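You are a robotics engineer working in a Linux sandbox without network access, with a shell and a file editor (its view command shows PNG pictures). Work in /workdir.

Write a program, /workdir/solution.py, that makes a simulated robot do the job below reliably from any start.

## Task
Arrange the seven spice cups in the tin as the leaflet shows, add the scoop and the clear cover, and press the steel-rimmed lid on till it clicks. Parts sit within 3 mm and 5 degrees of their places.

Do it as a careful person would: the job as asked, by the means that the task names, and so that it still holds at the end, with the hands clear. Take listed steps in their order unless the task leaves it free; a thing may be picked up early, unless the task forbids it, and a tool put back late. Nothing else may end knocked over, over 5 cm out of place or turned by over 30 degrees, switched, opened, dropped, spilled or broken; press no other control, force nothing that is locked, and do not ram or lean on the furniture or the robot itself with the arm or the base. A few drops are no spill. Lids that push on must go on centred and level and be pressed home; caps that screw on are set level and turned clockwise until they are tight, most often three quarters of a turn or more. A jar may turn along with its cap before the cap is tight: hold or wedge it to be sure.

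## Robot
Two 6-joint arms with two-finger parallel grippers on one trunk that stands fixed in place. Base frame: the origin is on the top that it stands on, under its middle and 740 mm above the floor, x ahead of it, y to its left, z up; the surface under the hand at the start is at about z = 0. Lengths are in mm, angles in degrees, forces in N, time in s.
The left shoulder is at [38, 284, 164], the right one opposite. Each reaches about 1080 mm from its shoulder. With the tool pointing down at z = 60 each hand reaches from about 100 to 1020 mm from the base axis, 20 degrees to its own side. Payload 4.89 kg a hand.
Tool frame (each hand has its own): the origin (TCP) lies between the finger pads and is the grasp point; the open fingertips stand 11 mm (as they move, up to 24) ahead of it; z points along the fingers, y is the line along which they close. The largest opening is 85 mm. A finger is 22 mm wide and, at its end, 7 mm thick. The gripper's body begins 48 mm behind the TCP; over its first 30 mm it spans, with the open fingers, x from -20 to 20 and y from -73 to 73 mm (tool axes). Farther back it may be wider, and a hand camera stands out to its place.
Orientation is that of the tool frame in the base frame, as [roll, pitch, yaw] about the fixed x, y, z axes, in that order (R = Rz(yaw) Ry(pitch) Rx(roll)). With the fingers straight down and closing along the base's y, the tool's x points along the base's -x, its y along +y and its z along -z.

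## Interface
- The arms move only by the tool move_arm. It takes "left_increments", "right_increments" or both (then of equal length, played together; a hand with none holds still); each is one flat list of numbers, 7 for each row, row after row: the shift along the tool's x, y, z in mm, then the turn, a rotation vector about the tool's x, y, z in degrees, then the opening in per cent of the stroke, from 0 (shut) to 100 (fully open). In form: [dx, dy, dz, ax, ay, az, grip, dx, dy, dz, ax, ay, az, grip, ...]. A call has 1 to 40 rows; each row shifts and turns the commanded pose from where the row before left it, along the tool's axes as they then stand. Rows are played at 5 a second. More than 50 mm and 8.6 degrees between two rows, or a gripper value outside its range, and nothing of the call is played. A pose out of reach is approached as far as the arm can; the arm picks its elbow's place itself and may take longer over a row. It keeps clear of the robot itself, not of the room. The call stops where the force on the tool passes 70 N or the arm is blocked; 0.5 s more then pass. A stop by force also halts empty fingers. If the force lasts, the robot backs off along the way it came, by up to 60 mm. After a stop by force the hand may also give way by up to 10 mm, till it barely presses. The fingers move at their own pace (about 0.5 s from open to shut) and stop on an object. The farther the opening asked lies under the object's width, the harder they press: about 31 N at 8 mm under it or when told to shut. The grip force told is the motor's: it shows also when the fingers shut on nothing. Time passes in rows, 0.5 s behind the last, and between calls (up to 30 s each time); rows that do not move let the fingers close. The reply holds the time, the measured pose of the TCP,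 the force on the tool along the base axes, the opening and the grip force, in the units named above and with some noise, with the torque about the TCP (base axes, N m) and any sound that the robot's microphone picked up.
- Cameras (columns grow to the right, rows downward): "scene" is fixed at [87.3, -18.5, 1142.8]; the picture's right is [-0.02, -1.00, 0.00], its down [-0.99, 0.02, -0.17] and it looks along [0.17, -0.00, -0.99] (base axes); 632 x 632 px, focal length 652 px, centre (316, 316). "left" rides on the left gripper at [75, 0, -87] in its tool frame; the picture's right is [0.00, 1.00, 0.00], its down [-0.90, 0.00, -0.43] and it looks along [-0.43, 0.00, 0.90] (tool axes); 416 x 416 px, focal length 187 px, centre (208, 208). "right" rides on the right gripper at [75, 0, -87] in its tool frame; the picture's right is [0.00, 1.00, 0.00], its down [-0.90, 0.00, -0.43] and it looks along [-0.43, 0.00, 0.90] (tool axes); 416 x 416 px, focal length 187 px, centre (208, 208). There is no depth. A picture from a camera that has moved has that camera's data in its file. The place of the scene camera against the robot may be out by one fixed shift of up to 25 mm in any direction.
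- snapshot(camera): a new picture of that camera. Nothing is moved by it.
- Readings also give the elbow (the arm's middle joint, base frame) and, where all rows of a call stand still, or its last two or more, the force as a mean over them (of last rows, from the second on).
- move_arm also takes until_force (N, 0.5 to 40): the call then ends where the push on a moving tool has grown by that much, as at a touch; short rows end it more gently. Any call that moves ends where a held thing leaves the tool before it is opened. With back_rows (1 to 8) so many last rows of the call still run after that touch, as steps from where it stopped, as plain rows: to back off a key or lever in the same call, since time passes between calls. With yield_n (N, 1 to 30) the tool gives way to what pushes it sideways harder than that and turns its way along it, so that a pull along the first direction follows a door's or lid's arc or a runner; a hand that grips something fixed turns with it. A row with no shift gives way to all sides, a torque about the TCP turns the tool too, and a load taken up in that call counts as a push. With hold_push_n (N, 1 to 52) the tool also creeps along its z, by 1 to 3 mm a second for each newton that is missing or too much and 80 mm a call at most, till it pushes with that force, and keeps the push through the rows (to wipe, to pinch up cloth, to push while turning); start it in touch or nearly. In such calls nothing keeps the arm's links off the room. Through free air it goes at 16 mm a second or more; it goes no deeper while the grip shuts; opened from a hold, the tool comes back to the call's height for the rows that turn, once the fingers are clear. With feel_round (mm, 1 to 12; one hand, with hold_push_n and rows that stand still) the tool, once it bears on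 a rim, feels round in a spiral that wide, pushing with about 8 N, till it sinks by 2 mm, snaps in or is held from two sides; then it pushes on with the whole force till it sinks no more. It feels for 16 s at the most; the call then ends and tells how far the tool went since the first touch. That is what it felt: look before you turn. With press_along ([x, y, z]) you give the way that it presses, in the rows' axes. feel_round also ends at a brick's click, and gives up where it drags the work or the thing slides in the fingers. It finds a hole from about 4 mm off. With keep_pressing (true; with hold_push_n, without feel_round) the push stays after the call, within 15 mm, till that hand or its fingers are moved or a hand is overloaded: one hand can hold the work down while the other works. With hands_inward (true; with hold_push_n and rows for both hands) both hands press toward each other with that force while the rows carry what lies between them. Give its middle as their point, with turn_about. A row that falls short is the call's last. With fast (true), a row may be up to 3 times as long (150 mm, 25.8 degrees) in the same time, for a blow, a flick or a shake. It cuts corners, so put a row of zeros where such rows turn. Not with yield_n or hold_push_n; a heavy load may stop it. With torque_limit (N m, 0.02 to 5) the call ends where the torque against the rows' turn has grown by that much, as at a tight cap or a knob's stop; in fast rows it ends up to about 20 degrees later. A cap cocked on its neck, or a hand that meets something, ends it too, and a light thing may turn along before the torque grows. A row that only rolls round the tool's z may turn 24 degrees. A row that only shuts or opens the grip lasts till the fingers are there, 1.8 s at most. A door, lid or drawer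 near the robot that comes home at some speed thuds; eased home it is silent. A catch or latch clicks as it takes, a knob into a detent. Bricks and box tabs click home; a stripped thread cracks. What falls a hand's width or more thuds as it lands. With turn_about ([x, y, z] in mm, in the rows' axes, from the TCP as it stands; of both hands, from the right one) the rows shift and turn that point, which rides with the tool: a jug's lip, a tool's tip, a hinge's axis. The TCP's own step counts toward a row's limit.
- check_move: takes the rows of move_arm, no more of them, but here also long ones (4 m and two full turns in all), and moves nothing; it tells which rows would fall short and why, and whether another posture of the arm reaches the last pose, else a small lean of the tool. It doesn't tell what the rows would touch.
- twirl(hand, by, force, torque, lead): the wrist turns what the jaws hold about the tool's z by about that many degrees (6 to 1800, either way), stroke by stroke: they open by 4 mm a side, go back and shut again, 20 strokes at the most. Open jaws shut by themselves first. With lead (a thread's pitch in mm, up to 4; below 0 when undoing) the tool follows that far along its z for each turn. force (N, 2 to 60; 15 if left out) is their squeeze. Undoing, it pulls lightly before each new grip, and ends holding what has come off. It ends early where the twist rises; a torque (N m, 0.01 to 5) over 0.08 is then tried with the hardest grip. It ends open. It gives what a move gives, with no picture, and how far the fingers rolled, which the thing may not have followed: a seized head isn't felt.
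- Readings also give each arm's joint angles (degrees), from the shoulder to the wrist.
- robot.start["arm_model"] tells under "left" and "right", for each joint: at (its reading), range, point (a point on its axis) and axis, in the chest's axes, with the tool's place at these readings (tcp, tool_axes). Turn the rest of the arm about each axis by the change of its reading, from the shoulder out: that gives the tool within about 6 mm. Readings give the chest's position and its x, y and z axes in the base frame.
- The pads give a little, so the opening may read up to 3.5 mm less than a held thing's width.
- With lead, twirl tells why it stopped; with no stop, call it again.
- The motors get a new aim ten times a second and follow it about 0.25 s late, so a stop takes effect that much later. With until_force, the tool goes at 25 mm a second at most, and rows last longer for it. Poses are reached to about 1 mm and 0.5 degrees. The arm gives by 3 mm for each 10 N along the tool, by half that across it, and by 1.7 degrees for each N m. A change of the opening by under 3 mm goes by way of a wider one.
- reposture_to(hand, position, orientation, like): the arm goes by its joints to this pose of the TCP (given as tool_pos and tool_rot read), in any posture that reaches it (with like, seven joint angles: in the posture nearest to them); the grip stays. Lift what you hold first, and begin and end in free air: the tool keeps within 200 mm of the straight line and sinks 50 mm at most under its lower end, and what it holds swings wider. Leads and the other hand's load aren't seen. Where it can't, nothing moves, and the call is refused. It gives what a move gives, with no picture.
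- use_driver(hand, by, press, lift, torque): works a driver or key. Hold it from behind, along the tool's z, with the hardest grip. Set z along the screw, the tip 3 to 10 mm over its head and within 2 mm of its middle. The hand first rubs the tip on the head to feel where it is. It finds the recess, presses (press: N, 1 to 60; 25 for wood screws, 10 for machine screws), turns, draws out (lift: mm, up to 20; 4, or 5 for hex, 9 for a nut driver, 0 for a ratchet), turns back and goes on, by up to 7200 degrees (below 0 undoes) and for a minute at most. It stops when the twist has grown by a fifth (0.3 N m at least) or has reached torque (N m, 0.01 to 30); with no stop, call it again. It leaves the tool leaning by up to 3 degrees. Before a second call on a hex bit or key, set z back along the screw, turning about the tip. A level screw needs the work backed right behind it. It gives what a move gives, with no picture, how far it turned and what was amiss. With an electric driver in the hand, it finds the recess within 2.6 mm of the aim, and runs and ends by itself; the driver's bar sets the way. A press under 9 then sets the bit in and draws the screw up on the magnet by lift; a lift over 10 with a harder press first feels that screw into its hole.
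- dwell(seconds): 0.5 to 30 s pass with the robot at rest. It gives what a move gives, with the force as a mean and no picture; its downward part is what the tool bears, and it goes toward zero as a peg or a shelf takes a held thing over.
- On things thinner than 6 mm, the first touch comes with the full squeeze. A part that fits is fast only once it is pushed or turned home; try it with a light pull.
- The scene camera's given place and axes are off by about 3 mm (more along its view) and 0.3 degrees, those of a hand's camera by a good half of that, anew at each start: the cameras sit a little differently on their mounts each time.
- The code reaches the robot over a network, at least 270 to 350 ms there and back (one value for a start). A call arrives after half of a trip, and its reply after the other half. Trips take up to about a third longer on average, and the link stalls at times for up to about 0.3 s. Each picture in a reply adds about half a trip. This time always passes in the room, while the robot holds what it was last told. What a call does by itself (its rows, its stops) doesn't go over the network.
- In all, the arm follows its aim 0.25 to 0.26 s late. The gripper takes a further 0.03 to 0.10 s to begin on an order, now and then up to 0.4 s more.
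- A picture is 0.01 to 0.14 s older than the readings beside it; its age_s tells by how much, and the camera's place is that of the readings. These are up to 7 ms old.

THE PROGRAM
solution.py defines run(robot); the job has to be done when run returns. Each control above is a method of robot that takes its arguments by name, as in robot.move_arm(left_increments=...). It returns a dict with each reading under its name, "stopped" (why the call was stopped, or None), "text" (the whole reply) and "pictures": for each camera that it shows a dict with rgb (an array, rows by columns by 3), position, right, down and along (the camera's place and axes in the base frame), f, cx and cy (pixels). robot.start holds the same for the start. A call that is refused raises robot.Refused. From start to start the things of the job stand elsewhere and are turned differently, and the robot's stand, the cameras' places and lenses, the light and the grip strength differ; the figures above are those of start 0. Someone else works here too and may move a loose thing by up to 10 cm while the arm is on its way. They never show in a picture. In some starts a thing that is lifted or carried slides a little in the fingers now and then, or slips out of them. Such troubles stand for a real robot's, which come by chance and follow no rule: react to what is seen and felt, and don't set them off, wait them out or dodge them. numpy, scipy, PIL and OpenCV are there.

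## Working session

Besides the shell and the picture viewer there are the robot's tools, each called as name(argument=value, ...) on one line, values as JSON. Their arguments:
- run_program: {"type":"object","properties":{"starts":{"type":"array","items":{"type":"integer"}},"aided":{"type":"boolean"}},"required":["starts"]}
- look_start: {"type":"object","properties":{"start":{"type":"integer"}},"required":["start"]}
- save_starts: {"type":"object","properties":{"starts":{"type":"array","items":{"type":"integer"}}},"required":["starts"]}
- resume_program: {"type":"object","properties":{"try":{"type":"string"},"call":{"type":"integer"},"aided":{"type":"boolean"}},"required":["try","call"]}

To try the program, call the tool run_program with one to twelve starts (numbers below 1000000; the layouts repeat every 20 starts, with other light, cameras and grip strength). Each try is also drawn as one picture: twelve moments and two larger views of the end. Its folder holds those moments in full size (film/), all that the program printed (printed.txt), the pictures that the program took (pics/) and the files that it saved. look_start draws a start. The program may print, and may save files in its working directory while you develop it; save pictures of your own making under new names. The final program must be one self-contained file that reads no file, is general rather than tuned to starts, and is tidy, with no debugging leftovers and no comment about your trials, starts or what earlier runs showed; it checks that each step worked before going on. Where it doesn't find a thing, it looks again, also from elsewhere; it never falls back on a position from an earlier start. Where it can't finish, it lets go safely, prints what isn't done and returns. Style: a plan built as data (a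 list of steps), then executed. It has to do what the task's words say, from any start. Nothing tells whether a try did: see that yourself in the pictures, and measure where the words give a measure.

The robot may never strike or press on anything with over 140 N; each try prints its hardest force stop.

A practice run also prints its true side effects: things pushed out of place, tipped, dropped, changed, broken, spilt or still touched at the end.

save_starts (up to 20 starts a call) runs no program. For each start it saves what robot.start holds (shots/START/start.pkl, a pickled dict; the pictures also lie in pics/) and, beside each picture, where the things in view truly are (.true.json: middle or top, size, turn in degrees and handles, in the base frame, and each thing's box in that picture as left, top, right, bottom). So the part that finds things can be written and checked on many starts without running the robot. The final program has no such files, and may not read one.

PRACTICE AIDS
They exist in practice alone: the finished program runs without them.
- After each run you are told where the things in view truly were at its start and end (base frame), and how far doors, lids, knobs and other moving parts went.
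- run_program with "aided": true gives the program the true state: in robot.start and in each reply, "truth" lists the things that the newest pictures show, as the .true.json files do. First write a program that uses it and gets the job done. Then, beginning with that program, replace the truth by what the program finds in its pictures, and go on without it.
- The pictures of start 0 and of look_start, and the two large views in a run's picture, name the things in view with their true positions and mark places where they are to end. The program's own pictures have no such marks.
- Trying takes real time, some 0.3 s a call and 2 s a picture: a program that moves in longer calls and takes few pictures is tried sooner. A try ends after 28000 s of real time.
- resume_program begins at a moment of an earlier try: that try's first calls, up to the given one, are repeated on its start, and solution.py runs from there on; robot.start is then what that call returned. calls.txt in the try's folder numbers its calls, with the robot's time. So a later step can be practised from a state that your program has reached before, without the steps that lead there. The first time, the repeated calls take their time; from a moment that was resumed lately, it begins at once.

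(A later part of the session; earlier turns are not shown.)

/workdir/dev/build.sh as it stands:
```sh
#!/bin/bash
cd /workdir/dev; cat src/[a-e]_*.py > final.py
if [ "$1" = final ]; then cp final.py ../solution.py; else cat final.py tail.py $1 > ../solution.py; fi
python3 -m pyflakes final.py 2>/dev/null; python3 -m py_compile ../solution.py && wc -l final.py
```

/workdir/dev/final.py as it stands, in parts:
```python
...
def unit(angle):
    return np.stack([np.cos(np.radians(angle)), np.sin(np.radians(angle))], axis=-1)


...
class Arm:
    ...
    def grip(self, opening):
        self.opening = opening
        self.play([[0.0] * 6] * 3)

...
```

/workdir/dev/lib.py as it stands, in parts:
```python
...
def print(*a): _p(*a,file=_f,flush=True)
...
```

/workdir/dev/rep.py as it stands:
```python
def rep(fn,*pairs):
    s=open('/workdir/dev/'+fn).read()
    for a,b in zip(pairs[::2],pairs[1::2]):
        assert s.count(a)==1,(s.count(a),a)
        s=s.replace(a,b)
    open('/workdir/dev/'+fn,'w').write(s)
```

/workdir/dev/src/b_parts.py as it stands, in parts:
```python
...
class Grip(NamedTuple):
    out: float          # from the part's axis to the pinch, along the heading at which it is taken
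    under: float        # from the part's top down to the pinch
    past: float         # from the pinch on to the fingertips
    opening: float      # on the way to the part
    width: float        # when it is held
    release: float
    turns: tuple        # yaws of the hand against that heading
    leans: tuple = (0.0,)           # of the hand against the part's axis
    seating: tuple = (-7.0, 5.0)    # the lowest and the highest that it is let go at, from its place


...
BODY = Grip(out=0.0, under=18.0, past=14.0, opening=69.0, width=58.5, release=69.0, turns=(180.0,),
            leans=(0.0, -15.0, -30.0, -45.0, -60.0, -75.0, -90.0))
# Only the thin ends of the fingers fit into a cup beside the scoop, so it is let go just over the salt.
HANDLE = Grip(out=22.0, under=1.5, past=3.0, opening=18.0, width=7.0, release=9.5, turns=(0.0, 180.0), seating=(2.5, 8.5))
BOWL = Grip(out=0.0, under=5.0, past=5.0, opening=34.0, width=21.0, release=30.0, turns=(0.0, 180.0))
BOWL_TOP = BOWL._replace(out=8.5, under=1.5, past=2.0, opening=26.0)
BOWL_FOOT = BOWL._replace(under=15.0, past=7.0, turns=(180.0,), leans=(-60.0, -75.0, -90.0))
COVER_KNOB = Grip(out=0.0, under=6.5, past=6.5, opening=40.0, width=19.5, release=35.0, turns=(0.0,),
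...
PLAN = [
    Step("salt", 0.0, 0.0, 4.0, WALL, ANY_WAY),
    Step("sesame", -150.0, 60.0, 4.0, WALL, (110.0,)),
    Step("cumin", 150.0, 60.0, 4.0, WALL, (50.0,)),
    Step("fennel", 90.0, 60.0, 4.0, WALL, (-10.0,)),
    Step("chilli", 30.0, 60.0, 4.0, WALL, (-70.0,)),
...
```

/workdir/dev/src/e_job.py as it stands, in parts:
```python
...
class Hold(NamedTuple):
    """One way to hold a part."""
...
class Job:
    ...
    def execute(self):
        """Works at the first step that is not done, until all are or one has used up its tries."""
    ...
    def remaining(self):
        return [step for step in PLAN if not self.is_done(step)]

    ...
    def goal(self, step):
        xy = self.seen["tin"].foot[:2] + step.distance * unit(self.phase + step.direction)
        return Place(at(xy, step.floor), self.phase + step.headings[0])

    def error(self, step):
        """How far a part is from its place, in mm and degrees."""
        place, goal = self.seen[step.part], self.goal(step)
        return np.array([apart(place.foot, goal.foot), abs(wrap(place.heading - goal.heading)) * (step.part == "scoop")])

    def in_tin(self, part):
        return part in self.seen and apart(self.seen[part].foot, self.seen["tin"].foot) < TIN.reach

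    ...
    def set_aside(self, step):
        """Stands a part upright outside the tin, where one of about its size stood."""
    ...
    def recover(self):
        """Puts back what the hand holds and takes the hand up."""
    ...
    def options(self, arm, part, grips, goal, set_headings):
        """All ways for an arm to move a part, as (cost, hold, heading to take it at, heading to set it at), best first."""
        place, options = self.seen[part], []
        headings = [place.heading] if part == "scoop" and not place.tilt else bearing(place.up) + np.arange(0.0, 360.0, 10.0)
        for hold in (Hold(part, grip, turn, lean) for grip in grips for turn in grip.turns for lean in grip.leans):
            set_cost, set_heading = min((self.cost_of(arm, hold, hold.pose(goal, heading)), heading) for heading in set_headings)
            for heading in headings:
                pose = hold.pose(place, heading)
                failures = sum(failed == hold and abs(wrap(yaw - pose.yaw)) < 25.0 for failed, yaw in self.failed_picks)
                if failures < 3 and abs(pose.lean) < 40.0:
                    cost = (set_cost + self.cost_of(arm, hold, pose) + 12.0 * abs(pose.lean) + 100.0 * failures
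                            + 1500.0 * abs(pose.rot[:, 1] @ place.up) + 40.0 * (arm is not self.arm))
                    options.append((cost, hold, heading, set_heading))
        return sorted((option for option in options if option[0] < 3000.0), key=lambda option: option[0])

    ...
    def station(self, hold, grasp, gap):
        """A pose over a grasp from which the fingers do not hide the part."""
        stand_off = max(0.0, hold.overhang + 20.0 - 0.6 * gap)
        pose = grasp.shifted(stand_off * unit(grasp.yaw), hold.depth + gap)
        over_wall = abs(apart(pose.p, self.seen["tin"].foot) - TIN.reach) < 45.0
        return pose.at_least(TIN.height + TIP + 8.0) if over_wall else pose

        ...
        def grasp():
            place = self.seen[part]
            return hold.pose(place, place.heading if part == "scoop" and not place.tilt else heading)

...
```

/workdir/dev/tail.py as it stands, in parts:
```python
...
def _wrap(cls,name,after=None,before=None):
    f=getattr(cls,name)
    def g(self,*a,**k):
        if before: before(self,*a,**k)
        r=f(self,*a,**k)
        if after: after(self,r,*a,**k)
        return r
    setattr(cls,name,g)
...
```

```bash
cd /workdir/runs; awk '/^STEP scoop/{p=1} /^STEP cover/{p=0} p' 028_start16/log.txt | grep -E "^(STEP|ASIDE|NUDGE|SETB|  ERR|    T |  seated|  choice)|until_force|see (salt|scoop)" | sed 's/ sesa .* scoo/ scoo/; s/stopped in row.*TOUCH/TOUCH/' | cut -c1-150 | head -150
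```

```text
STEP scoop 1
    see salt [324.4  55.8   4.2]  err [0.4 0.8 0.2]
  ERR 0.0 salt [-1.3 -0.5  0.2] sesa [-0.8  0.5  0.5] cumi [-1.2 -0.3  0.2] fenn [-0.9  0.9  0.2] chil [-0.5  0.7 -0.1] must [-0.3 -0.7 -0.3] turm [-0
  choice left None
ASIDE scoop Place(foot=array([ 64.6, 260.6,  -1. ]), heading=np.float64(105.0), up=array([0., 0., 1.]))
  choice right [  0.   0.   0. 105.   0.]
    see scoop [ 64.6 260.6   0.5] 105.0 err [-0.5 -0.8  0.5]
  m 937.4 r 5 {'until_force': 4.0} [ 64.1 261.2 102.3] -254.8 w 33.6 F [-0.3, 0.1, -0.2] 
  m 942.2 r 20 {'until_force': 4.0} [ 63.9 261.   45.1] -254.8 w 33.6 F [0.3, 0.0, -0.2] 
  m 944.0 r 5 {'until_force': 4.0} [ 65.2 261.   30.1] -254.8 w 33.6 F [-1.1, 0.1, 0.7] 
  m 959.6 r 17 {'until_force': 4.0} [395.9 224.9  67.9] 0.0 w 21.6 F [0.3, 0.2, 0.4] 
  m 963.2 r 13 {'until_force': 4.0} [396.3 225.5  33.9] 0.0 w 21.6 F [0.2, 0.7, 0.9] TOUCH's li
STEP scoop 2
    T spice scoop [409.0, 223.0, 12.0] -10.0 0
    see salt [323.7  54.3   4.2]  err [-0.3 -0.7  0.2]
  ERR 0.0 salt [-1.3 -0.5  0.2] sesa [-0.3  0.6  0.7] cumi [-1.2 -0.2 -1.1] fenn [-0.8  0.8 -0.5] chil [-0.5  0.7 -0.6] must [-0.2 -0.5 -1.1] turm [-0
STEP scoop 3
  choice right [ 22.   0.   0.   0. -90.]
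    see scoop [396.5 224.9   3.9] 350.0 err [-0.7 -0.2 -0.1]
  m 1000.6 r 9 {'until_force': 4.0} [434.6 218.   69.3] -9.7 w 18.1 F [0.4, -0.1, 0.5] 
    see scoop [397.1 224.7   2.9] 350.0 err [-0.1 -0.4 -1.1]
    see scoop [397.  224.8   2.7] 350.0 err [-0.2 -0.3 -1.3]
  m 1003.9 r 6 {'until_force': 4.0} [418.9 219.8  69.8] -9.7 w 18.1 F [-0.3, -0.1, 0.1] 
  m 1006.3 r 8 {'until_force': 4.0} [418.8 220.8  46.2] -9.7 w 18.1 F [0.5, -0.3, 0.4] 
  m 1007.8 r 3 {'until_force': 4.0} [419.2 221.8  38.3] -9.7 w 18.1 F [0.6, 0.7, 0.9] 
    T spice scoop [325.0, 54.0, 97.0] -90.0 1
  m 1018.3 r 1 {'until_force': 3.0} [325.   44.3 122.1] -89.7 w 6.8 F [-0.2, 0.5, -0.7] 
  m 1019.7 r 3 {'until_force': 3.0} [323.9  44.7 115.8] -89.7 w 6.8 F [-0.1, 0.0, 0.1] 
  m 1022.3 r 9 {'until_force': 3.0} [324.1  44.3  96.4] -89.7 w 6.8 F [0.3, -0.1, 0.6] 
  m 1024.5 r 7 {'until_force': 3.0} [324.   44.4  79.2] -89.7 w 6.8 F [0.2, 0.1, 0.5] 
  m 1025.8 r 2 {'until_force': 3.0} [324.4  44.3  76. ] -89.7 w 6.8 F [-0.1, 0.1, -0.2] 
  m 1027.6 r 5 {'until_force': 3.0} [324.4  44.4  65.9] -89.7 w 6.8 F [1.1, -0.3, -0.9] 
  seated scoop [ 0.  -0.2  2.4]
    T salt cup [324.0, 53.0, 25.0] 94.0 0
    T spice scoop [324.0, 54.0, 36.0] -90.0 0
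    see salt [323.2  52.    4.6]  err [-0.8 -1.   0.6]
    see scoop [323.8  65.2  27.3] 271.5 err [-0.2 -0.8 -0.7]
  ERR 0.0 salt [-1.8 -3.   0.6] scoo [-1.3 -1.7 -0.7] 1.5
STEP salt 3
ASIDE scoop Place(foot=array([323.8,  65.2,  27.3]), heading=np.float64(271.5), up=array([0., 0., 1.]))
  choice right [ 22.    0.    0.  271.5   0. ]
  m 1068.7 r 1 {'until_force': 4.0} [324.8  43.5 133.6] -88.4 w 12.9 F [0.6, -0.3, -0.4] 
  m 1073.7 r 21 {'until_force': 4.0} [324.5  42.5  69.2] -88.4 w 12.9 F [0.5, -0.2, -0.1] 
  m 1075.1 r 3 {'until_force': 4.0} [324.8  42.9  61.8] -88.4 w 12.9 F [0.1, -0.5, -0.1] 
  m 1088.0 r 17 {'until_force': 4.0} [416.9 225.   75.1] 0.1 w 6.8 F [0.2, -0.5, 0.6] 
  m 1091.7 r 13 {'until_force': 4.0} [417.4 225.4  37.7] 0.1 w 6.8 F [0.3, 1.0, 0.9] TOUCH's li
STEP salt 4
    T spice scoop [407.0, 225.0, 12.0] 0.0 0
    see salt [323.1  52.    4. ]  err [-0.9 -1.   0. ]
  ERR 0.0 salt [-1.9 -2.9  0. ] sesa [-0.8  0.1  0. ] cumi [-1.3 -0.4 -1.3] fenn [-1.1  0.8 -0.8] chil [-0.5  0.5 -0.9] must [-0.3 -0.6 -1.4] turm [-0
STEP salt 5
NUDGE salt
  m 1125.3 r 11 {'until_force': 4.0} [323.5  52.5  79.8] 56.9 w 0.1 F [-0.5, -0.2, -0.2] 
  m 1127.5 r 7 {'until_force': 4.0} [323.2  53.2  59.2] 56.9 w 0.1 F [0.3, 1.2, 0.7] 
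  m 1129.9 r 8 {'until_force': 3.0} [330.   61.9  59.8] 56.9 w 0.1 F [-0.4, 0.0, -0.6] 
  m 1131.5 r 4 {'until_force': 3.0} [332.8  67.1  59.9] 56.9 w 0.1 F [0.2, -0.3, -0.8] 
    T salt cup [325.0, 55.0, 25.0] 94.0 0
    see salt [324.4  54.4   4.7]  err [-0.6 -0.6  0.7]
  ERR 0.0 salt [-0.7 -0.5  0.7] sesa [-0.7  0.3  0.5] cumi [-1.1 -0.3 -0.8] fenn [-0.8  0.8 -0.5] chil [-0.5  0.7 -0.4] must [-0.4 -0.4 -0.7] turm [-0
STEP scoop 4
  choice right [ 22.   0.   0.   0. -90.]
    see scoop [394.7 224.9   3.2] 0.0 err [-0.3 -0.1 -0.8]
  m 1165.1 r 9 {'until_force': 4.0} [434.8 223.8  68.3] 0.2 w 18.0 F [0.3, -0.5, 0.2] 
    see scoop [394.4 224.8   3. ] 0.5 err [-0.6 -0.2 -1. ]
    see scoop [394.4 224.8   3.5] 0.5 err [-0.6 -0.2 -0.5]
  m 1168.3 r 6 {'until_force': 4.0} [415.8 224.4  69. ] 0.7 w 18.0 F [-0.5, -1.2, -0.2] 
  m 1170.7 r 8 {'until_force': 4.0} [415.8 224.8  47.4] 0.7 w 18.0 F [-0.5, 0.6, -0.6] 
  m 1172.2 r 3 {'until_force': 4.0} [416.1 223.7  38.9] 0.7 w 18.0 F [0.1, 0.3, 0.4] 
    T spice scoop [327.0, 54.0, 94.0] -90.0 2
  m 1182.7 r 1 {'until_force': 3.0} [325.3  44.8 121.3] -89.6 w 7.3 F [0.3, -0.3, 0.2] 
  m 1184.1 r 3 {'until_force': 3.0} [325.2  44.8 115.1] -89.6 w 7.3 F [-0.8, -0.7, -0.2] 
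  m 1186.5 r 8 {'until_force': 3.0} [324.1  45.1  95.9] -89.6 w 7.3 F [0.0, -0.5, -1.3] 
  m 1188.7 r 7 {'until_force': 3.0} [324.   45.2  79.7] -89.6 w 7.3 F [0.3, -0.4, -0.1] 
  m 1189.9 r 2 {'until_force': 3.0} [324.3  44.4  75.8] -89.6 w 7.3 F [-1.1, 0.9, -0.2] 
  m 1191.5 r 4 {'until_force': 3.0} [325.   44.8  65.5] -89.6 w 7.3 F [0.6, -0.3, -0.1] 
  seated scoop [0.2 0.1 2. ]
    T salt cup [325.0, 53.0, 25.0] 95.0 0
    T spice scoop [325.0, 54.0, 36.0] -90.0 0
    see salt [324.3  52.5   4.6]  err [-0.7 -0.5  0.6]
    see scoop [324.6  64.9  27.8] 270.5 err [-0.4 -1.1 -0.2]
  ERR 0.0 salt [-0.7 -2.4  0.6] scoo [-0.4 -1.9 -0.2] 0.5
STEP salt 6
ASIDE scoop Place(foot=array([324.6,  64.9,  27.8]), heading=np.float64(270.5), up=array([0., 0., 1.]))
  choice right [ 22.    0.    0.  270.5   0. ]
  m 1228.2 r 1 {'until_force': 4.0} [324.8  43.9 133.3] -89.3 w 12.8 F [-0.1, -0.4, -0.4] 
  m 1233.2 r 21 {'until_force': 4.0} [324.7  43.4  72.1] -89.3 w 12.8 F [-0.3, 0.7, -0.5] 
  m 1234.5 r 3 {'until_force': 4.0} [324.9  43.5  63.8] -89.3 w 12.8 F [0.2, 0.2, 0.7] 
  m 1247.4 r 17 {'until_force': 4.0} [417.3 224.6  73.7] 0.2 w 6.9 F [1.0, 1.1, 0.3] 
  m 1251.1 r 13 {'until_force': 4.0} [417.9 223.8  39.7] 0.2 w 6.9 F [-0.1, -1.0, 1.0] TOUCH's li
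STEP salt 7
    T spice scoop [408.0, 224.0, 12.0] 0.0 0
    see salt [324.   52.7   4.2]  err [-1.  -0.3  0.2]
  ERR 0.0 salt [-1.  -2.1  0.2] sesa [-0.8  0.1 -0. ] cumi [-1.4 -0.1 -1.5] fenn [-0.8  0.9 -0.6] chil [-0.4  0.7 -0.8] must [-0.2 -0.6 -1.5] turm [-0
STEP salt 8
NUDGE salt
  m 1285.5 r 11 {'until_force': 4.0} [324.4  52.5  80.5] 65.3 w 0.0 F [0.7, 0.1, 0.5] 
  m 1287.7 r 7 {'until_force': 4.0} [324.   52.4  59.6] 65.3 w 0.0 F [0.1, 0.1, 0.6] 
  m 1290.1 r 8 {'until_force': 3.0} [328.9  62.   59.7] 65.3 w 0.0 F [-0.3, 0.0, 1.6] 
  m 1291.9 r 5 {'until_force': 3.0} [330.7  68.7  60.1] 65.3 w 0.0 F [-0.1, -0.2, 0.6] 
    T salt cup [325.0, 56.0, 25.0] 94.0 0
    see salt [324.5  54.9   4.3]  err [-0.5 -1.1  0.3]
  ERR 0.0 salt [-0.6 -0.   0.3] sesa [-0.4  0.4  0.7] cumi [-1.3 -0.4 -1.1] fenn [-1.1  0.9 -0.6] chil [-0.5  0.7 -0.7] must [-0.4 -0.5 -1.1] turm [-0
STEP scoop 5
  choice right [ 22.   0.   0.   0. -90.]
    see scoop [395.3 223.8   4.1] 0.0 err [-0.7 -0.2  0.1]
  m 1325.6 r 9 {'until_force': 4.0} [434.6 223.2  68.4] 0.0 w 17.9 F [-0.3, 0.5, 0.1] 
    see scoop [395.9 223.5   3. ] 0.0 err [-0.1 -0.5 -1. ]
    see scoop [395.8 223.6   2.9] 0.0 err [-0.2 -0.4 -1.1]
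  m 1328.7 r 6 {'until_force': 4.0} [417.1 223.7  68.6] 0.0 w 17.9 F [-0.8, -0.1, 0.1] 
  m 1331.1 r 8 {'until_force': 4.0} [417.9 223.7  46.7] 0.0 w 17.9 F [0.4, -0.4, 0.2] 
  m 1332.6 r 3 {'until_force': 4.0} [417.8 223.7  38.6] 0.0 w 17.9 F [-0.5, 0.1, 0.3] 
    T spice scoop [326.0, 54.0, 98.0] -90.0 1
  m 1343.5 r 1 {'until_force': 3.0} [324.7  44.8 123.5] -89.8 w 6.7 F [0.0, 0.3, -0.1] 
  m 1345.2 r 4 {'until_force': 3.0} [324.6  44.8 115.5] -89.8 w 6.7 F [0.5, 0.2, 0.1] 
  m 1347.8 r 9 {'until_force': 3.0} [324.   44.6  95.6] -89.8 w 6.7 F [-0.5, 0.8, 0.2] 
  m 1350.0 r 7 {'until_force': 3.0} [325.4  44.4  79.9] -89.8 w 6.7 F [0.0, -0.6, -0.3] 
  m 1351.3 r 2 {'until_force': 3.0} [325.7  44.6  76.2] -89.8 w 6.7 F [0.0, 0.2, -0.2] 
  m 1353.0 r 5 {'until_force': 3.0} [324.7  45.1  66.3] -89.8 w 6.7 F [-0.9, -0.9, -0.9] 
  seated scoop [-0.1  0.2  2.8]
    T salt cup [324.0, 53.0, 25.0] 93.0 0
    T spice scoop [324.0, 54.0, 36.0] -91.0 0
    see salt [324.   52.2   4.6]  err [-0.  -0.8  0.6]
    see scoop [323.5  65.6  27.4] 269.5 err [-0.7 -0.4 -0.6]
  ERR 0.0 salt [-1.2 -2.6  0.6] scoo [-1.6 -1.2 -0.6] 0.5
```

```bash
cd /workdir/dev; cp -r src old/src_028; python3 - <<'E'
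from rep import rep
rep('src/b_parts.py',
'''    leans: tuple = (0.0,)           # of the hand against the part's axis''',
'''    leans: tuple = (0.0,)           # of the fingers from the part's axis toward that heading''',
'''            leans=(0.0, -15.0, -30.0, -45.0, -60.0, -75.0, -90.0))
# Only the thin ends of the fingers fit into a cup beside the scoop, so it is let go just over the salt.
HANDLE = Grip(out=22.0, under=1.5, past=3.0, opening=18.0, width=7.0, release=9.5, turns=(0.0, 180.0), seating=(2.5, 8.5))''',
'''            leans=(0.0, 15.0, 30.0, 45.0, 60.0, 75.0, 90.0))
# The lean keeps the thick part of the fingers off the wall of the cup that the scoop goes into.
HANDLE = Grip(out=23.0, under=1.5, past=2.7, opening=18.0, width=7.0, release=10.0, turns=(0.0, 180.0), leans=(16.0,),
              seating=(1.5, 8.5))''',
'leans=(-60.0, -75.0, -90.0))','leans=(60.0, 75.0, 90.0))')
rep('src/e_job.py',
'''        for hold in (Hold(part, grip, turn, lean) for grip in grips for turn in grip.turns for lean in grip.leans):''',
'''        for hold in (Hold(part, grip, turn, lean * unit(turn)[0]) for grip in grips for turn in grip.turns for lean in grip.leans):''',
'''hold.overhang + 20.0 - 0.6 * gap)''','''hold.overhang + 20.0 - gap * np.tan(np.radians(31.0 + grasp.lean)))''')
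E
cat > x_scoop.py <<'E'

# ======== test: the scoop in and out of the salt cup
PLAN[:]=[PLAN[0],PLAN[7]]
def _run(robot):
    job=Job(robot)
    for k in range(5):
        job.tries.clear(); job.corrections.clear(); job.execute()
        if job.remaining() or k==4: break
        try: job.set_aside(PLAN[1])
        except Setback as e: print('aside failed',e); job.recover()
def _before(job,step):
    if step.part=='scoop' and job.measured: _S['salt']=job.seen['salt'].foot-job.seen['tin'].foot
def _after(job,r,step):
    if step.part=='scoop' and job.in_tin('scoop') and job.measured:
        print('RES',job.arm.side[0],'salt moved',(job.seen['salt'].foot-job.seen['tin'].foot-_S['salt'])[:2],'scoop',(job.seen['scoop'].foot-job.goal(step).foot),job.error(step)[1],'salt',_S['salt'][:2])
_wrap(Job,'bring',_after,_before)
E
./build.sh x_scoop.py
```

```text
1207 final.py
```

run_program(starts=[16,2,32,28,33,26], aided=true)

```text
start 16: the program ran to its end; ended at 994 s after 1353 calls; force stops 0; side effects: none; picture: runs/029_start16/film.png
truly, at the start (base frame, mm): round spice tin middle [324.0, 58.0, 36.0], turned -95.0 degrees; salt cup middle [399.0, 226.0, 25.0], turned 90.0 degrees; turmeric cup middle [221.0, 315.0, 25.0], turned 90.0 degrees; mustard seed cup middle [399.0, 404.0, 25.0], turned 90.0 degrees; chilli cup middle [221.0, 226.0, 25.0], turned 90.0 degrees; fennel cup middle [163.0, 116.0, 21.0], turned 95.0 degrees; cumin cup middle [399.0, 315.0, 25.0], turned 90.0 degrees; sesame cup middle [310.0, 404.0, 25.0], turned 90.0 degrees; spice scoop middle [62.0, 273.0, 8.0], turned 105.0 degrees; clear inner cover middle [237.0, -177.0, 15.0], turned 90.0 degrees; steel-rimmed lid middle [445.0, -178.0, 23.0], turned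 90.0 degrees; spice tin leaflet middle [579.0, 216.0, 133.0], turned -88.0 degrees; yellow dishcloth middle [440.0, 606.0, 18.0]; long maroon tray middle [345.0, -177.0, 7.0], turned -90.0 degrees; square blue tray middle [310.0, 315.0, 7.0], turned -90.0 degrees; red checked cloth middle [252.0, 620.0, 24.0]
truly, at the end (base frame, mm): round spice tin middle [324.0, 58.0, 36.0], turned -95.0 degrees; salt cup middle [324.0, 57.0, 25.0], turned 75.0 degrees; turmeric cup middle [221.0, 315.0, 25.0], turned 90.0 degrees; mustard seed cup middle [399.0, 404.0, 25.0], turned 90.0 degrees; chilli cup middle [221.0, 226.0, 25.0], turned 90.0 degrees; fennel cup middle [163.0, 116.0, 21.0], turned 95.0 degrees; cumin cup middle [399.0, 315.0, 25.0], turned 90.0 degrees; sesame cup middle [310.0, 404.0, 25.0], turned 90.0 degrees; spice scoop middle [78.0, 315.0, 8.0], turned -85.0 degrees; clear inner cover middle [237.0, -177.0, 15.0], turned 90.0 degrees; steel-rimmed lid middle [445.0, -178.0, 23.0], turned 90.0 degrees; spice tin leaflet middle [579.0, 216.0, 133.0], turned -88.0 degrees; square blue tray middle [310.0, 315.0, 7.0], turned -90.0 degrees; long maroon tray middle [345.0, -177.0, 7.0], turned -90.0 degrees
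salt: it is not where it was
scoop: stopped in row 9 (right hand): the held thing left the tool
aside scoop
scoop: neither hand can take the scoop
aside scoop
scoop: neither hand can take the scoop
aside scoop
scoop: neither hand can take the scoop
aside scoop
scoop: neither hand can take the scoop
aside scoop
scoop: neither hand can take the scoop
aside scoop
scoop: neither hand can take the scoop
aside scoop
scoop: neither hand can take the scoop
aside scoop
scoop: neither hand can take the scoop
aside scoop
scoop: neither hand can take the scoop
aside scoop
scoop: neither hand can take the scoop
aside scoop
scoop: neither hand can take the scoop
aside scoop
scoop: neither hand can take the scoop
aside scoop
scoop: neither hand can take the scoop

start 2: the program ran to its end; ended at 1060 s after 593 calls; force stops 0; side effects: none; picture: runs/029_start2/film.png
truly, at the start (base frame, mm): round spice tin middle [374.0, -4.0, 36.0], turned -93.0 degrees; salt cup middle [316.0, 262.0, 25.0], turned -141.0 degrees; turmeric cup middle [66.0, 223.0, 21.0], turned -62.0 degrees; mustard seed cup middle [449.0, 354.0, 25.0], turned 90.0 degrees; chilli cup middle [169.0, 78.0, 21.0], turned 32.0 degrees; fennel cup middle [271.0, 354.0, 25.0], turned 90.0 degrees; cumin cup middle [432.0, 212.0, 25.0], turned 168.0 degrees; sesame cup middle [360.0, 354.0, 25.0], turned 90.0 degrees; spice scoop middle [566.0, 359.0, 8.0], turned -4.0 degrees; clear inner cover middle [290.0, -255.0, 15.0], turned 92.0 degrees; steel-rimmed lid middle [498.0, -249.0, 23.0], turned 92.0 degrees; spice tin leaflet middle [664.0, 100.0, 133.0], turned -91.0 degrees; yellow dishcloth middle [490.0, 556.0, 18.0]; long maroon tray middle [398.0, -252.0, 7.0], turned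 -88.0 degrees; square blue tray middle [360.0, 265.0, 7.0], turned -90.0 degrees; red checked cloth middle [302.0, 570.0, 24.0]
truly, at the end (base frame, mm): round spice tin middle [374.0, -4.0, 36.0], turned -93.0 degrees; salt cup middle [375.0, -6.0, 25.0], turned -171.0 degrees; turmeric cup middle [66.0, 223.0, 21.0], turned -62.0 degrees; mustard seed cup middle [449.0, 354.0, 25.0], turned 90.0 degrees; chilli cup middle [169.0, 78.0, 21.0], turned 32.0 degrees; fennel cup middle [271.0, 354.0, 25.0], turned 90.0 degrees; cumin cup middle [432.0, 212.0, 25.0], turned 168.0 degrees; sesame cup middle [360.0, 354.0, 25.0], turned 90.0 degrees; spice scoop middle [376.0, -4.0, 36.0], turned -89.0 degrees; clear inner cover middle [290.0, -255.0, 15.0], turned 92.0 degrees; steel-rimmed lid middle [498.0, -249.0, 23.0], turned 92.0 degrees; long maroon tray middle [398.0, -252.0, 7.0], turned -88.0 degrees; square blue tray middle [360.0, 265.0, 7.0], turned -90.0 degrees; spice tin leaflet middle [664.0, 100.0, 133.0], turned -91.0 degrees
nudge salt 2.0
RES l salt moved [-1.7 -2.3] scoop [-0.2 -2.2 -0.6] 1.0 salt [0.8 0.9]
aside scoop
RES r salt moved [ 0.7 -1.3] scoop [ 0.4 -0.1 -0.4] 0.0 salt [-0.9 -1.3]
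aside scoop
salt: the fingers met something on the way down
aside scoop
salt: the fingers met something on the way down
aside scoop
salt: the fingers met something on the way down
aside scoop
nudge salt 1.8
RES r salt moved [ 1.8 -2.1] scoop [ 1.8  0.2 -0.3] 0.0 salt [-0.3 -0. ]
aside scoop
nudge salt 2.5
RES r salt moved [-0.9 -1. ] scoop [ 1.3  0.4 -0.7] 1.0 salt [ 1.4 -0.8]
aside scoop
aside failed the fingers met something on the way down
aside scoop
aside failed the fingers met something on the way down

start 32: the program ran to its end; ended at 1035 s after 583 calls; force stops 0; side effects: none; picture: runs/029_start32/film.png
truly, at the start (base frame, mm): round spice tin middle [276.0, 12.0, 36.0], turned 79.0 degrees; salt cup middle [417.0, 272.0, 25.0], turned 73.0 degrees; turmeric cup middle [289.0, 293.0, 25.0], turned 91.0 degrees; mustard seed cup middle [124.0, 241.0, 21.0], turned 168.0 degrees; chilli cup middle [459.0, -74.0, 21.0], turned 63.0 degrees; fennel cup middle [287.0, 382.0, 25.0], turned 91.0 degrees; cumin cup middle [469.0, 50.0, 21.0], turned -138.0 degrees; sesame cup middle [416.0, 367.0, 25.0], turned -159.0 degrees; spice scoop middle [353.0, 245.0, 12.0], turned 81.0 degrees; clear inner cover middle [269.0, -267.0, 15.0], turned 79.0 degrees; steel-rimmed lid middle [473.0, -307.0, 23.0], turned 79.0 degrees; spice tin leaflet middle [643.0, 88.0, 133.0], turned -93.0 degrees; long maroon tray middle [375.0, -288.0, 7.0], turned -101.0 degrees; yellow dishcloth middle [490.0, 556.0, 18.0]; square blue tray middle [378.0, 295.0, 7.0], turned -89.0 degrees; stone mortar middle [700.0, -440.0, 45.0], turned -90.0 degrees
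truly, at the end (base frame, mm): round spice tin middle [276.0, 12.0, 36.0], turned 79.0 degrees; salt cup middle [277.0, 7.0, 25.0], turned 88.0 degrees; turmeric cup middle [289.0, 293.0, 25.0], turned 91.0 degrees; mustard seed cup middle [124.0, 241.0, 21.0], turned 168.0 degrees; chilli cup middle [459.0, -74.0, 21.0], turned 63.0 degrees; fennel cup middle [287.0, 382.0, 25.0], turned 91.0 degrees; cumin cup middle [469.0, 50.0, 21.0], turned -138.0 degrees; sesame cup middle [416.0, 367.0, 25.0], turned -159.0 degrees; spice scoop middle [278.0, 8.0, 36.0], turned -88.0 degrees; clear inner cover middle [269.0, -267.0, 15.0], turned 79.0 degrees; steel-rimmed lid middle [473.0, -307.0, 23.0], turned 79.0 degrees; square blue tray middle [378.0, 295.0, 7.0], turned -89.0 degrees; long maroon tray middle [375.0, -288.0, 7.0], turned -101.0 degrees; spice tin leaflet middle [643.0, 88.0, 133.0], turned -93.0 degrees
RES r salt moved [0.1 0.1] scoop [ 0.2 -2.5 -0.7] 0.0 salt [ 1.  -0.5]
aside scoop
RES r salt moved [ 1.3 -1.3] scoop [ 1.2 -2.8 -0.5] 3.5 salt [ 1.  -0.3]
aside scoop
nudge salt 2.6
RES r salt moved [-0.8 -2.4] scoop [-1.2 -2.7 -0.5] 1.5 salt [ 0.5 -0. ]
aside scoop
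nudge salt 2.5
RES r salt moved [ 0.9 -2.7] scoop [-1.1 -3.1 -0.7] 2.0 salt [-0.1 -0.9]
aside scoop
nudge salt 3.7
RES r salt moved [ 0.9 -2.2] scoop [ 1.  -2.9 -0.7] 2.0 salt [ 0.3 -0.9]
aside scoop
nudge salt 3.3
RES r salt moved [ 0.8 -4.2] scoop [ 1.3 -4.2 -0.8] 2.0 salt [-0.  -0.8]

start 28: the program ran to its end; ended at 817 s after 456 calls; force stops 0; side effects: none; picture: runs/029_start28/film.png
truly, at the start (base frame, mm): round spice tin middle [408.0, -48.0, 36.0], turned -93.0 degrees; salt cup middle [449.0, 126.0, 25.0], turned 90.0 degrees; turmeric cup middle [271.0, 215.0, 25.0], turned 90.0 degrees; mustard seed cup middle [449.0, 304.0, 25.0], turned 90.0 degrees; chilli cup middle [162.0, 28.0, 21.0], turned 81.0 degrees; fennel cup middle [154.0, 153.0, 21.0], turned 5.0 degrees; cumin cup middle [449.0, 215.0, 25.0], turned 90.0 degrees; sesame cup middle [360.0, 304.0, 25.0], turned 90.0 degrees; spice scoop middle [554.0, 351.0, 8.0], turned -147.0 degrees; clear inner cover middle [293.0, -293.0, 15.0], turned 89.0 degrees; steel-rimmed lid middle [501.0, -296.0, 23.0], turned 89.0 degrees; spice tin leaflet middle [619.0, 61.0, 133.0], turned -89.0 degrees; yellow dishcloth middle [490.0, 506.0, 18.0]; long maroon tray middle [401.0, -295.0, 7.0], turned -91.0 degrees
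truly, at the end (base frame, mm): round spice tin middle [408.0, -48.0, 36.0], turned -93.0 degrees; salt cup middle [409.0, -49.0, 25.0], turned 89.0 degrees; turmeric cup middle [271.0, 215.0, 25.0], turned 90.0 degrees; mustard seed cup middle [449.0, 304.0, 25.0], turned 90.0 degrees; chilli cup middle [162.0, 28.0, 21.0], turned 81.0 degrees; fennel cup middle [154.0, 153.0, 21.0], turned 5.0 degrees; cumin cup middle [449.0, 215.0, 25.0], turned 90.0 degrees; sesame cup middle [360.0, 304.0, 25.0], turned 90.0 degrees; spice scoop middle [408.0, -48.0, 36.0], turned -89.0 degrees; clear inner cover middle [293.0, -293.0, 15.0], turned 89.0 degrees; steel-rimmed lid middle [501.0, -296.0, 23.0], turned 89.0 degrees; spice tin leaflet middle [642.0, 62.0, 133.0], turned -95.0 degrees; long maroon tray middle [401.0, -295.0, 7.0], turned -91.0 degrees; square blue tray middle [360.0, 215.0, 7.0], turned -90.0 degrees
scoop: it is not where it was
RES l salt moved [ 0.1 -0.3] scoop [ 0.8 -1.1 -1.1] 1.0 salt [-0.  -0.8]
aside scoop
RES l salt moved [-0.  -0.5] scoop [ 0.3 -0.1 -1. ] 0.5 salt [ 0.3 -0.9]
aside scoop
RES l salt moved [-0.1  0. ] scoop [ 0.  -0.7 -1.4] 0.5 salt [ 0.3 -1.1]
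aside scoop
nudge salt 2.5
RES l salt moved [ 0.7 -2.7] scoop [-0.  -0.3 -0.9] 1.5 salt [-0.4  1.2]
aside scoop
aside failed the fingers met something on the way down

start 33: the program ran to its end; ended at 1191 s after 695 calls; force stops 0; side effects: none; picture: runs/029_start33/film.png
truly, at the start (base frame, mm): round spice tin middle [309.0, -49.0, 36.0], turned -95.0 degrees; salt cup middle [399.0, 126.0, 25.0], turned 90.0 degrees; turmeric cup middle [221.0, 215.0, 25.0], turned 90.0 degrees; mustard seed cup middle [399.0, 304.0, 25.0], turned 90.0 degrees; chilli cup middle [105.0, 15.0, 21.0], turned 36.0 degrees; fennel cup middle [221.0, 304.0, 25.0], turned 90.0 degrees; cumin cup middle [399.0, 215.0, 25.0], turned 90.0 degrees; sesame cup middle [310.0, 304.0, 25.0], turned 90.0 degrees; spice scoop middle [242.0, 377.0, 8.0], turned -17.0 degrees; clear inner cover middle [241.0, -279.0, 15.0], turned 89.0 degrees; steel-rimmed lid middle [449.0, -284.0, 23.0], turned 89.0 degrees; spice tin leaflet middle [593.0, 82.0, 133.0], turned -87.0 degrees; yellow dishcloth middle [440.0, 506.0, 18.0]; long maroon tray middle [349.0, -281.0, 7.0], turned -91.0 degrees
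truly, at the end (base frame, mm): round spice tin middle [309.0, -49.0, 36.0], turned -95.0 degrees; salt cup middle [310.0, -50.0, 25.0], turned 81.0 degrees; turmeric cup middle [221.0, 215.0, 25.0], turned 90.0 degrees; mustard seed cup middle [399.0, 304.0, 25.0], turned 90.0 degrees; chilli cup middle [105.0, 15.0, 21.0], turned 36.0 degrees; fennel cup middle [221.0, 304.0, 25.0], turned 90.0 degrees; cumin cup middle [399.0, 215.0, 25.0], turned 90.0 degrees; sesame cup middle [310.0, 304.0, 25.0], turned 90.0 degrees; spice scoop middle [309.0, -50.0, 36.0], turned -90.0 degrees; clear inner cover middle [241.0, -279.0, 15.0], turned 89.0 degrees; steel-rimmed lid middle [449.0, -284.0, 23.0], turned 89.0 degrees; long maroon tray middle [349.0, -281.0, 7.0], turned -91.0 degrees; square blue tray middle [310.0, 215.0, 7.0], turned -90.0 degrees; spice tin leaflet middle [593.0, 82.0, 133.0], turned -87.0 degrees
nudge salt 2.1
nudge salt 1.7
RES r salt moved [ 0.5 -2.2] scoop [-0.5 -1.3 -0.5] 0.5 salt [-0.8  0.1]
aside scoop
nudge salt 2.1
RES r salt moved [ 1.  -1.2] scoop [ 0.2 -2.  -0.6] 1.5 salt [-0.6  0.6]
aside scoop
nudge salt 1.9
RES r salt moved [-0.4 -0.6] scoop [-1.4 -1.3 -0.3] 0.5 salt [0.2 0.3]
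aside scoop
RES r salt moved [-1.8 -2.7] scoop [-1.2 -1.9 -0.8] 3.5 salt [-0.3 -0.3]
aside scoop
nudge salt 3.7
RES r salt moved [ 0.3 -2.3] scoop [-0.6 -0.4 -0.4] 1.5 salt [-0.6  0.4]
aside scoop
nudge salt 1.8
RES r salt moved [-0.4 -2.2] scoop [-2.8 -1.2 -0.8] 1.5 salt [-0.4  1. ]
aside scoop
RES r salt moved [ 0.1 -0.1] scoop [-0.  -1.  -0.8] 0.0 salt [ 0.8 -0.9]

start 26: the program ran to its end; ended at 1277 s after 762 calls; force stops 0; side effects: none; picture: runs/029_start26/film.png
truly, at the start (base frame, mm): round spice tin middle [282.0, -91.0, 36.0], turned 5.0 degrees; salt cup middle [449.0, 76.0, 25.0], turned 90.0 degrees; turmeric cup middle [271.0, 165.0, 25.0], turned 90.0 degrees; mustard seed cup middle [449.0, 254.0, 25.0], turned 90.0 degrees; chilli cup middle [271.0, 76.0, 25.0], turned 90.0 degrees; fennel cup middle [271.0, 254.0, 25.0], turned 90.0 degrees; cumin cup middle [449.0, 165.0, 25.0], turned 90.0 degrees; sesame cup middle [360.0, 254.0, 25.0], turned 90.0 degrees; spice scoop middle [526.0, -66.0, 8.0], turned -95.0 degrees; clear inner cover middle [296.0, -347.0, 15.0], turned 91.0 degrees; steel-rimmed lid middle [504.0, -342.0, 23.0], turned 91.0 degrees; spice tin leaflet middle [662.0, 4.0, 133.0], turned -91.0 degrees; long maroon tray middle [404.0, -345.0, 7.0], turned -89.0 degrees; yellow dishcloth middle [490.0, 456.0, 18.0]; square blue tray middle [360.0, 165.0, 7.0], turned -90.0 degrees; stone mortar middle [700.0, -540.0, 45.0], turned -90.0 degrees
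truly, at the end (base frame, mm): round spice tin middle [282.0, -91.0, 36.0], turned 5.0 degrees; salt cup middle [282.0, -93.0, 25.0], turned 81.0 degrees; turmeric cup middle [271.0, 165.0, 25.0], turned 90.0 degrees; mustard seed cup middle [449.0, 254.0, 25.0], turned 90.0 degrees; chilli cup middle [271.0, 76.0, 25.0], turned 90.0 degrees; fennel cup middle [271.0, 254.0, 25.0], turned 90.0 degrees; cumin cup middle [449.0, 165.0, 25.0], turned 90.0 degrees; sesame cup middle [360.0, 254.0, 25.0], turned 90.0 degrees; spice scoop middle [282.0, -93.0, 36.0], turned -90.0 degrees; clear inner cover middle [296.0, -347.0, 15.0], turned 91.0 degrees; steel-rimmed lid middle [504.0, -342.0, 23.0], turned 91.0 degrees; square blue tray middle [360.0, 165.0, 7.0], turned -90.0 degrees; long maroon tray middle [404.0, -345.0, 7.0], turned -89.0 degrees; spice tin leaflet middle [662.0, 4.0, 133.0], turned -91.0 degrees
scoop: it is not where it was
RES r salt moved [-0.  -0.1] scoop [-0.7 -0.5 -0.4] 0.0 salt [-0.7 -0.9]
aside scoop
RES r salt moved [ 0.9 -1.5] scoop [ 1.1 -4.4 -0.3] 2.5 salt [-0.5 -0.9]
aside scoop
nudge salt 2.3
RES r salt moved [-0.1 -0.3] scoop [-0.5 -1.9 -0.2] 0.5 salt [ 0.3 -1.2]
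aside scoop
RES r salt moved [-0.2 -0.8] scoop [-0.5 -2.1 -0.2] 0.0 salt [ 0.1 -1.4]
aside scoop
nudge salt 2.1
RES r salt moved [ 0.4 -1.8] scoop [-0.  -1.8 -0.2] 1.5 salt [-0.4 -0.6]
aside scoop
nudge salt 2.3
RES r salt moved [-0.  -0.1] scoop [ 0.9 -1.4 -0.1] 0.5 salt [-0.2 -0.8]
aside scoop
RES r salt moved [ 0.5 -1.9] scoop [-0.5 -2.9  0.1] 0.0 salt [-0.2 -0.9]
aside scoop
nudge salt 2.7
RES r salt moved [ 0.1 -1.2] scoop [-0.4 -1.9 -0.1] 0.5 salt [-0.3 -0.5]
```

```bash
cd /workdir/runs; grep -n -B14 -A3 "T spice tin leaflet" 029_start28/log.txt | cut -c1-150 | head -60; echo; awk '/^STEP scoop/{p=1} p' 029_start16/log.txt | cut -c1-150 | head -48
```

```text
123-  m 221.2 l 8  [408.2 -48.5 149.8] -265.8 w 0.0 F [-0.6, -0.3, 0.1] 
124-  pic 30 circle_tin inspect scoop
125-  m 225.9 l 14  [407.8 -49.1 150.4] 4.4 w 0.0 F [-0.5, -0.7, 0.3] 
126-  pic 31 circle_tin inspect scoop
127-  m 230.5 l 14  [407.6 -49.2 150.2] -85.8 w 0.0 F [-0.5, 0.5, 0.9] 
128-  pic 32 circle_tin inspect scoop
129-  m 235.1 l 14  [407.9 -48.7 150.1] -175.8 w 0.0 F [0.3, 0.2, 0.0] 
130-  pic 33 circle_tin inspect scoop
131-    see tin [408.  -46.9   0. ]  err [-0.   1.1  0. ]
132-    rec 4 salt 0.78 0.4/5.3 rest 0.20
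133-    see salt [407.9 -47.6   3. ]  err [-0.1  1.4 -1. ]
134-  ERR 0.0 salt [-0.1 -0.7 -1. ]
135-  choice left [ 23.  180.  -16.  213.5 -90. ]
136-  m 245.2 l 33  [583.2 369.2 105.8] 33.3 w 18.0 F [0.2, -0.1, -0.3] 
137:    T spice tin leaflet [621.0, 63.0, 133.0] -90.0 0
138-  pic 34 approach pick scoop
139-    rec 1 scoo 0.70 h0.80 rest 0.36
140-    see scoop [563.6 358.    2.4] 213.5 err [-0.4  0.4  2.4]
141-  m 249.3 l 8 {'until_force': 4.0} [590.4 376.3  66.7] 33.3 w 18.0 F [-0.2, -0.4, -0.4] 
142-    T spice scoop [610.0, 332.0, 8.0] -146.0 0
143-  pic 35 approach pick scoop
144-    rec 1 scoo 0.66 h0.80 rest 0.34
145-    see scoop [619.9 339.3   0. ] 213.0 err [-0.1  0.6  0. ]
146-SETBACK it is not where it was
147-  m 252.6 l 5  [590.2 376.1  87.7] 33.3 w 18.0 F [-0.3, -0.7, 1.1] 
148-  m 254.7 l 6  [589.9 376.  150.1] 33.3 w 18.0 F [0.3, 0.3, 0.4] 
149-STEP scoop 2
150-  m 258.9 l 14  [407.3 -47.6 148.4] -265.6 w 0.3 F [-0.2, 0.3, 0.4] 
151:    T spice tin leaflet [623.0, 52.0, 133.0] -91.0 0
152-  pic 36 circle_tin inspect scoop
153-  m 263.6 l 14  [408.1 -47.5 149.7] 4.3 w 0.3 F [-0.1, -0.4, 0.8] 
154-  pic 37 circle_tin inspect scoop
155-  m 268.2 l 14  [407.9 -47.1 149.8] -85.8 w 0.3 F [-0.3, 0.5, 0.0] 
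156-  pic 38 circle_tin inspect scoop
157-  m 272.9 l 14  [407.7 -47.3 150.1] -175.6 w 0.3 F [0.1, 0.3, 0.0] 
158-  pic 39 circle_tin inspect scoop
159-    see tin [408.1 -46.8   0. ]  err [0.1 1.2 0. ]
160-    rec 4 salt 0.79 0.4/5.4 rest 0.21
161-    see salt [408.1 -47.6   2.6]  err [ 0.1  1.4 -1.4]
162-  ERR 0.0 salt [-0.  -0.8 -1.4]
163-STEP scoop 3
164-  choice left [ 23.   0.  16. 213. -90.]
165-  m 279.3 l 15  [605.5 330.3 105. ] -147.0 w 18.1 F [-0.5, 0.1, 0.1] 
166:    T spice tin leaflet [642.0, 62.0, 133.0] -95.0 0
167-  pic 40 approach pick scoop
168-    rec 1 scoo 0.75 h0.70 rest 0.39
169-    see scoop [620.5 340.1   0.5] 213.5 err [0.5 1.4 0.5]

STEP scoop 1
  choice right [ 23.   0.  16. 105. -90.]
  m 216.7 r 15  [ 61.8 277.8 101.1] -255.3 w 17.8 F [0.1, 0.3, 0.6] 
  pic 32 approach pick scoop
    rec 1 scoo 0.74 h0.60 rest 0.34
    see scoop [ 65.2 260.3   0.7] 105.5 err [ 0.1 -1.1  0.7]
  m 220.6 r 8 {'until_force': 4.0} [ 59.7 281.6  65.4] -254.7 w 17.8 F [0.0, -0.7, 0.2] 
  pic 33 approach pick scoop
    rec 1 scoo 0.72 h0.58 rest 0.34
    see scoop [ 65.2 260.5   0.8] 105.0 err [ 0.  -0.9  0.8]
    see scoop [ 65.3 260.2   1.1] 105.5 err [ 0.2 -1.2  1.1]
  m 223.3 r 3 {'until_force': 4.0} [ 61.  275.   65.8] -254.7 w 17.8 F [-0.6, -0.2, -0.6] 
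  m 225.7 r 8 {'until_force': 4.0} [ 61.5 274.6  43.9] -254.7 w 17.8 F [-0.5, -0.7, -0.3] 
  m 227.1 r 3 {'until_force': 4.0} [ 60.4 276.5  35.5] -254.7 w 17.8 F [-0.4, 0.0, 1.0] 
  m 228.7 r 3  [ 60.3 276.5  35.6] -254.7 w 6.9 F [-0.4, 0.4, -0.5] 
  m 230.5 r 5  [ 60.9 277.   54.9] -254.7 w 6.9 F [-0.3, 0.5, -0.2] 
  m 232.5 r 6  [ 61.  277.4 123.7] -254.7 w 6.9 F [0.0, -0.5, -0.5] 
  m 235.4 r 36  [124.9 244.7 122.1] 68.4 w 0.0 F [-0.5, 1.0, 0.3] stopped in row 9 (right hand): the held thing left the tool; the commanded pose is n
SETBACK stopped in row 9 (right hand): the held thing left the tool
  m 237.0 r 3  [124.9 244.6 122. ] 68.4 w 6.0 F [-0.5, -0.1, -1.1] 
  m 238.6 r 3  [124.9 244.6 122. ] 68.4 w 9.9 F [-1.1, -0.2, -0.9] 
  m 240.4 r 5  [124.7 244.2 142.2] 68.4 w 9.9 F [-0.5, 0.1, 0.3] 
  m 241.4 r 1  [124.8 244.3 150. ] 68.4 w 9.9 F [0.0, -0.2, -0.1] 
  m 242.4 r 1  [124.8 244.3 149.8] 68.4 w 9.9 F [-0.2, -0.7, -0.4] 
  m 243.4 r 1  [124.8 244.3 149.9] 68.4 w 9.9 F [0.1, -0.4, 0.5] 
STEP scoop 2
  m 249.2 r 20  [118.3 228.2 229.7] -26.2 w 0.1 F [0.6, 0.2, 0.1] 
    T spice scoop [78.0, 315.0, 8.0] -85.0 180
  pic 34 views_from search scoop
  m 254.8 r 20  [118.7 229.2 229.7] 73.7 w 0.1 F [0.0, -0.1, -0.4] 
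  pic 35 views_from search scoop
  m 260.4 r 20  [118.1 228.7 229.8] -186.3 w 0.1 F [0.1, 0.3, 0.1] 
  pic 36 views_from search scoop
    rec 3 scoo 0.73 h0.43 rest 0.31
    see scoop [ 77.7 324.6   2.5] 269.5 err [ 0.7 -2.4  2.5]
  cannot right Pose(p=array([ 89.9, 281.5, 175. ]), yaw=np.float64(-61.4464386803583), lean=25.0)
  cannot right Pose(p=array([ 65.9, 200.1, 175. ]), yaw=np.float64(28.5535613196417), lean=25.0)
  m 266.4 r 14  [147.8 176.1 175.7] -241.4 w 0.1 F [-0.5, -0.1, 0.1] 
  pic 37 views_from seek_askew scoop
  m 270.8 r 14  [171.  257.1 175.7] -151.3 w 0.1 F [0.1, -0.3, 0.6] 
  pic 38 views_from seek_askew scoop
    askew 5 170.0 score 0.48 tilt 17 -72 [ 75.7 330.    1.1] | spice scoop [-1.6 12.8  0.8] 180 41s
  cannot right Pose(p=array([ 42.1, 379.7, 175. ]), yaw=np.float64(-55.9827602258255), lean=25.0)
  m 307.9 r 26  [ 25.1 296.7 173.7] 34.5 w 0.1 F [-0.1, -0.3, -0.4] 
  pic 39 views_from seek_askew scoop
  m 312.3 r 14  [110.3 281.1 176.1] -235.5 w 0.1 F [-0.5, 0.5, 0.1] 
  pic 40 views_from seek_askew scoop
  cannot right Pose(p=array([125.4, 363.5, 175. ]), yaw=np.float64(214.0172397741745), lean=25.0)
```

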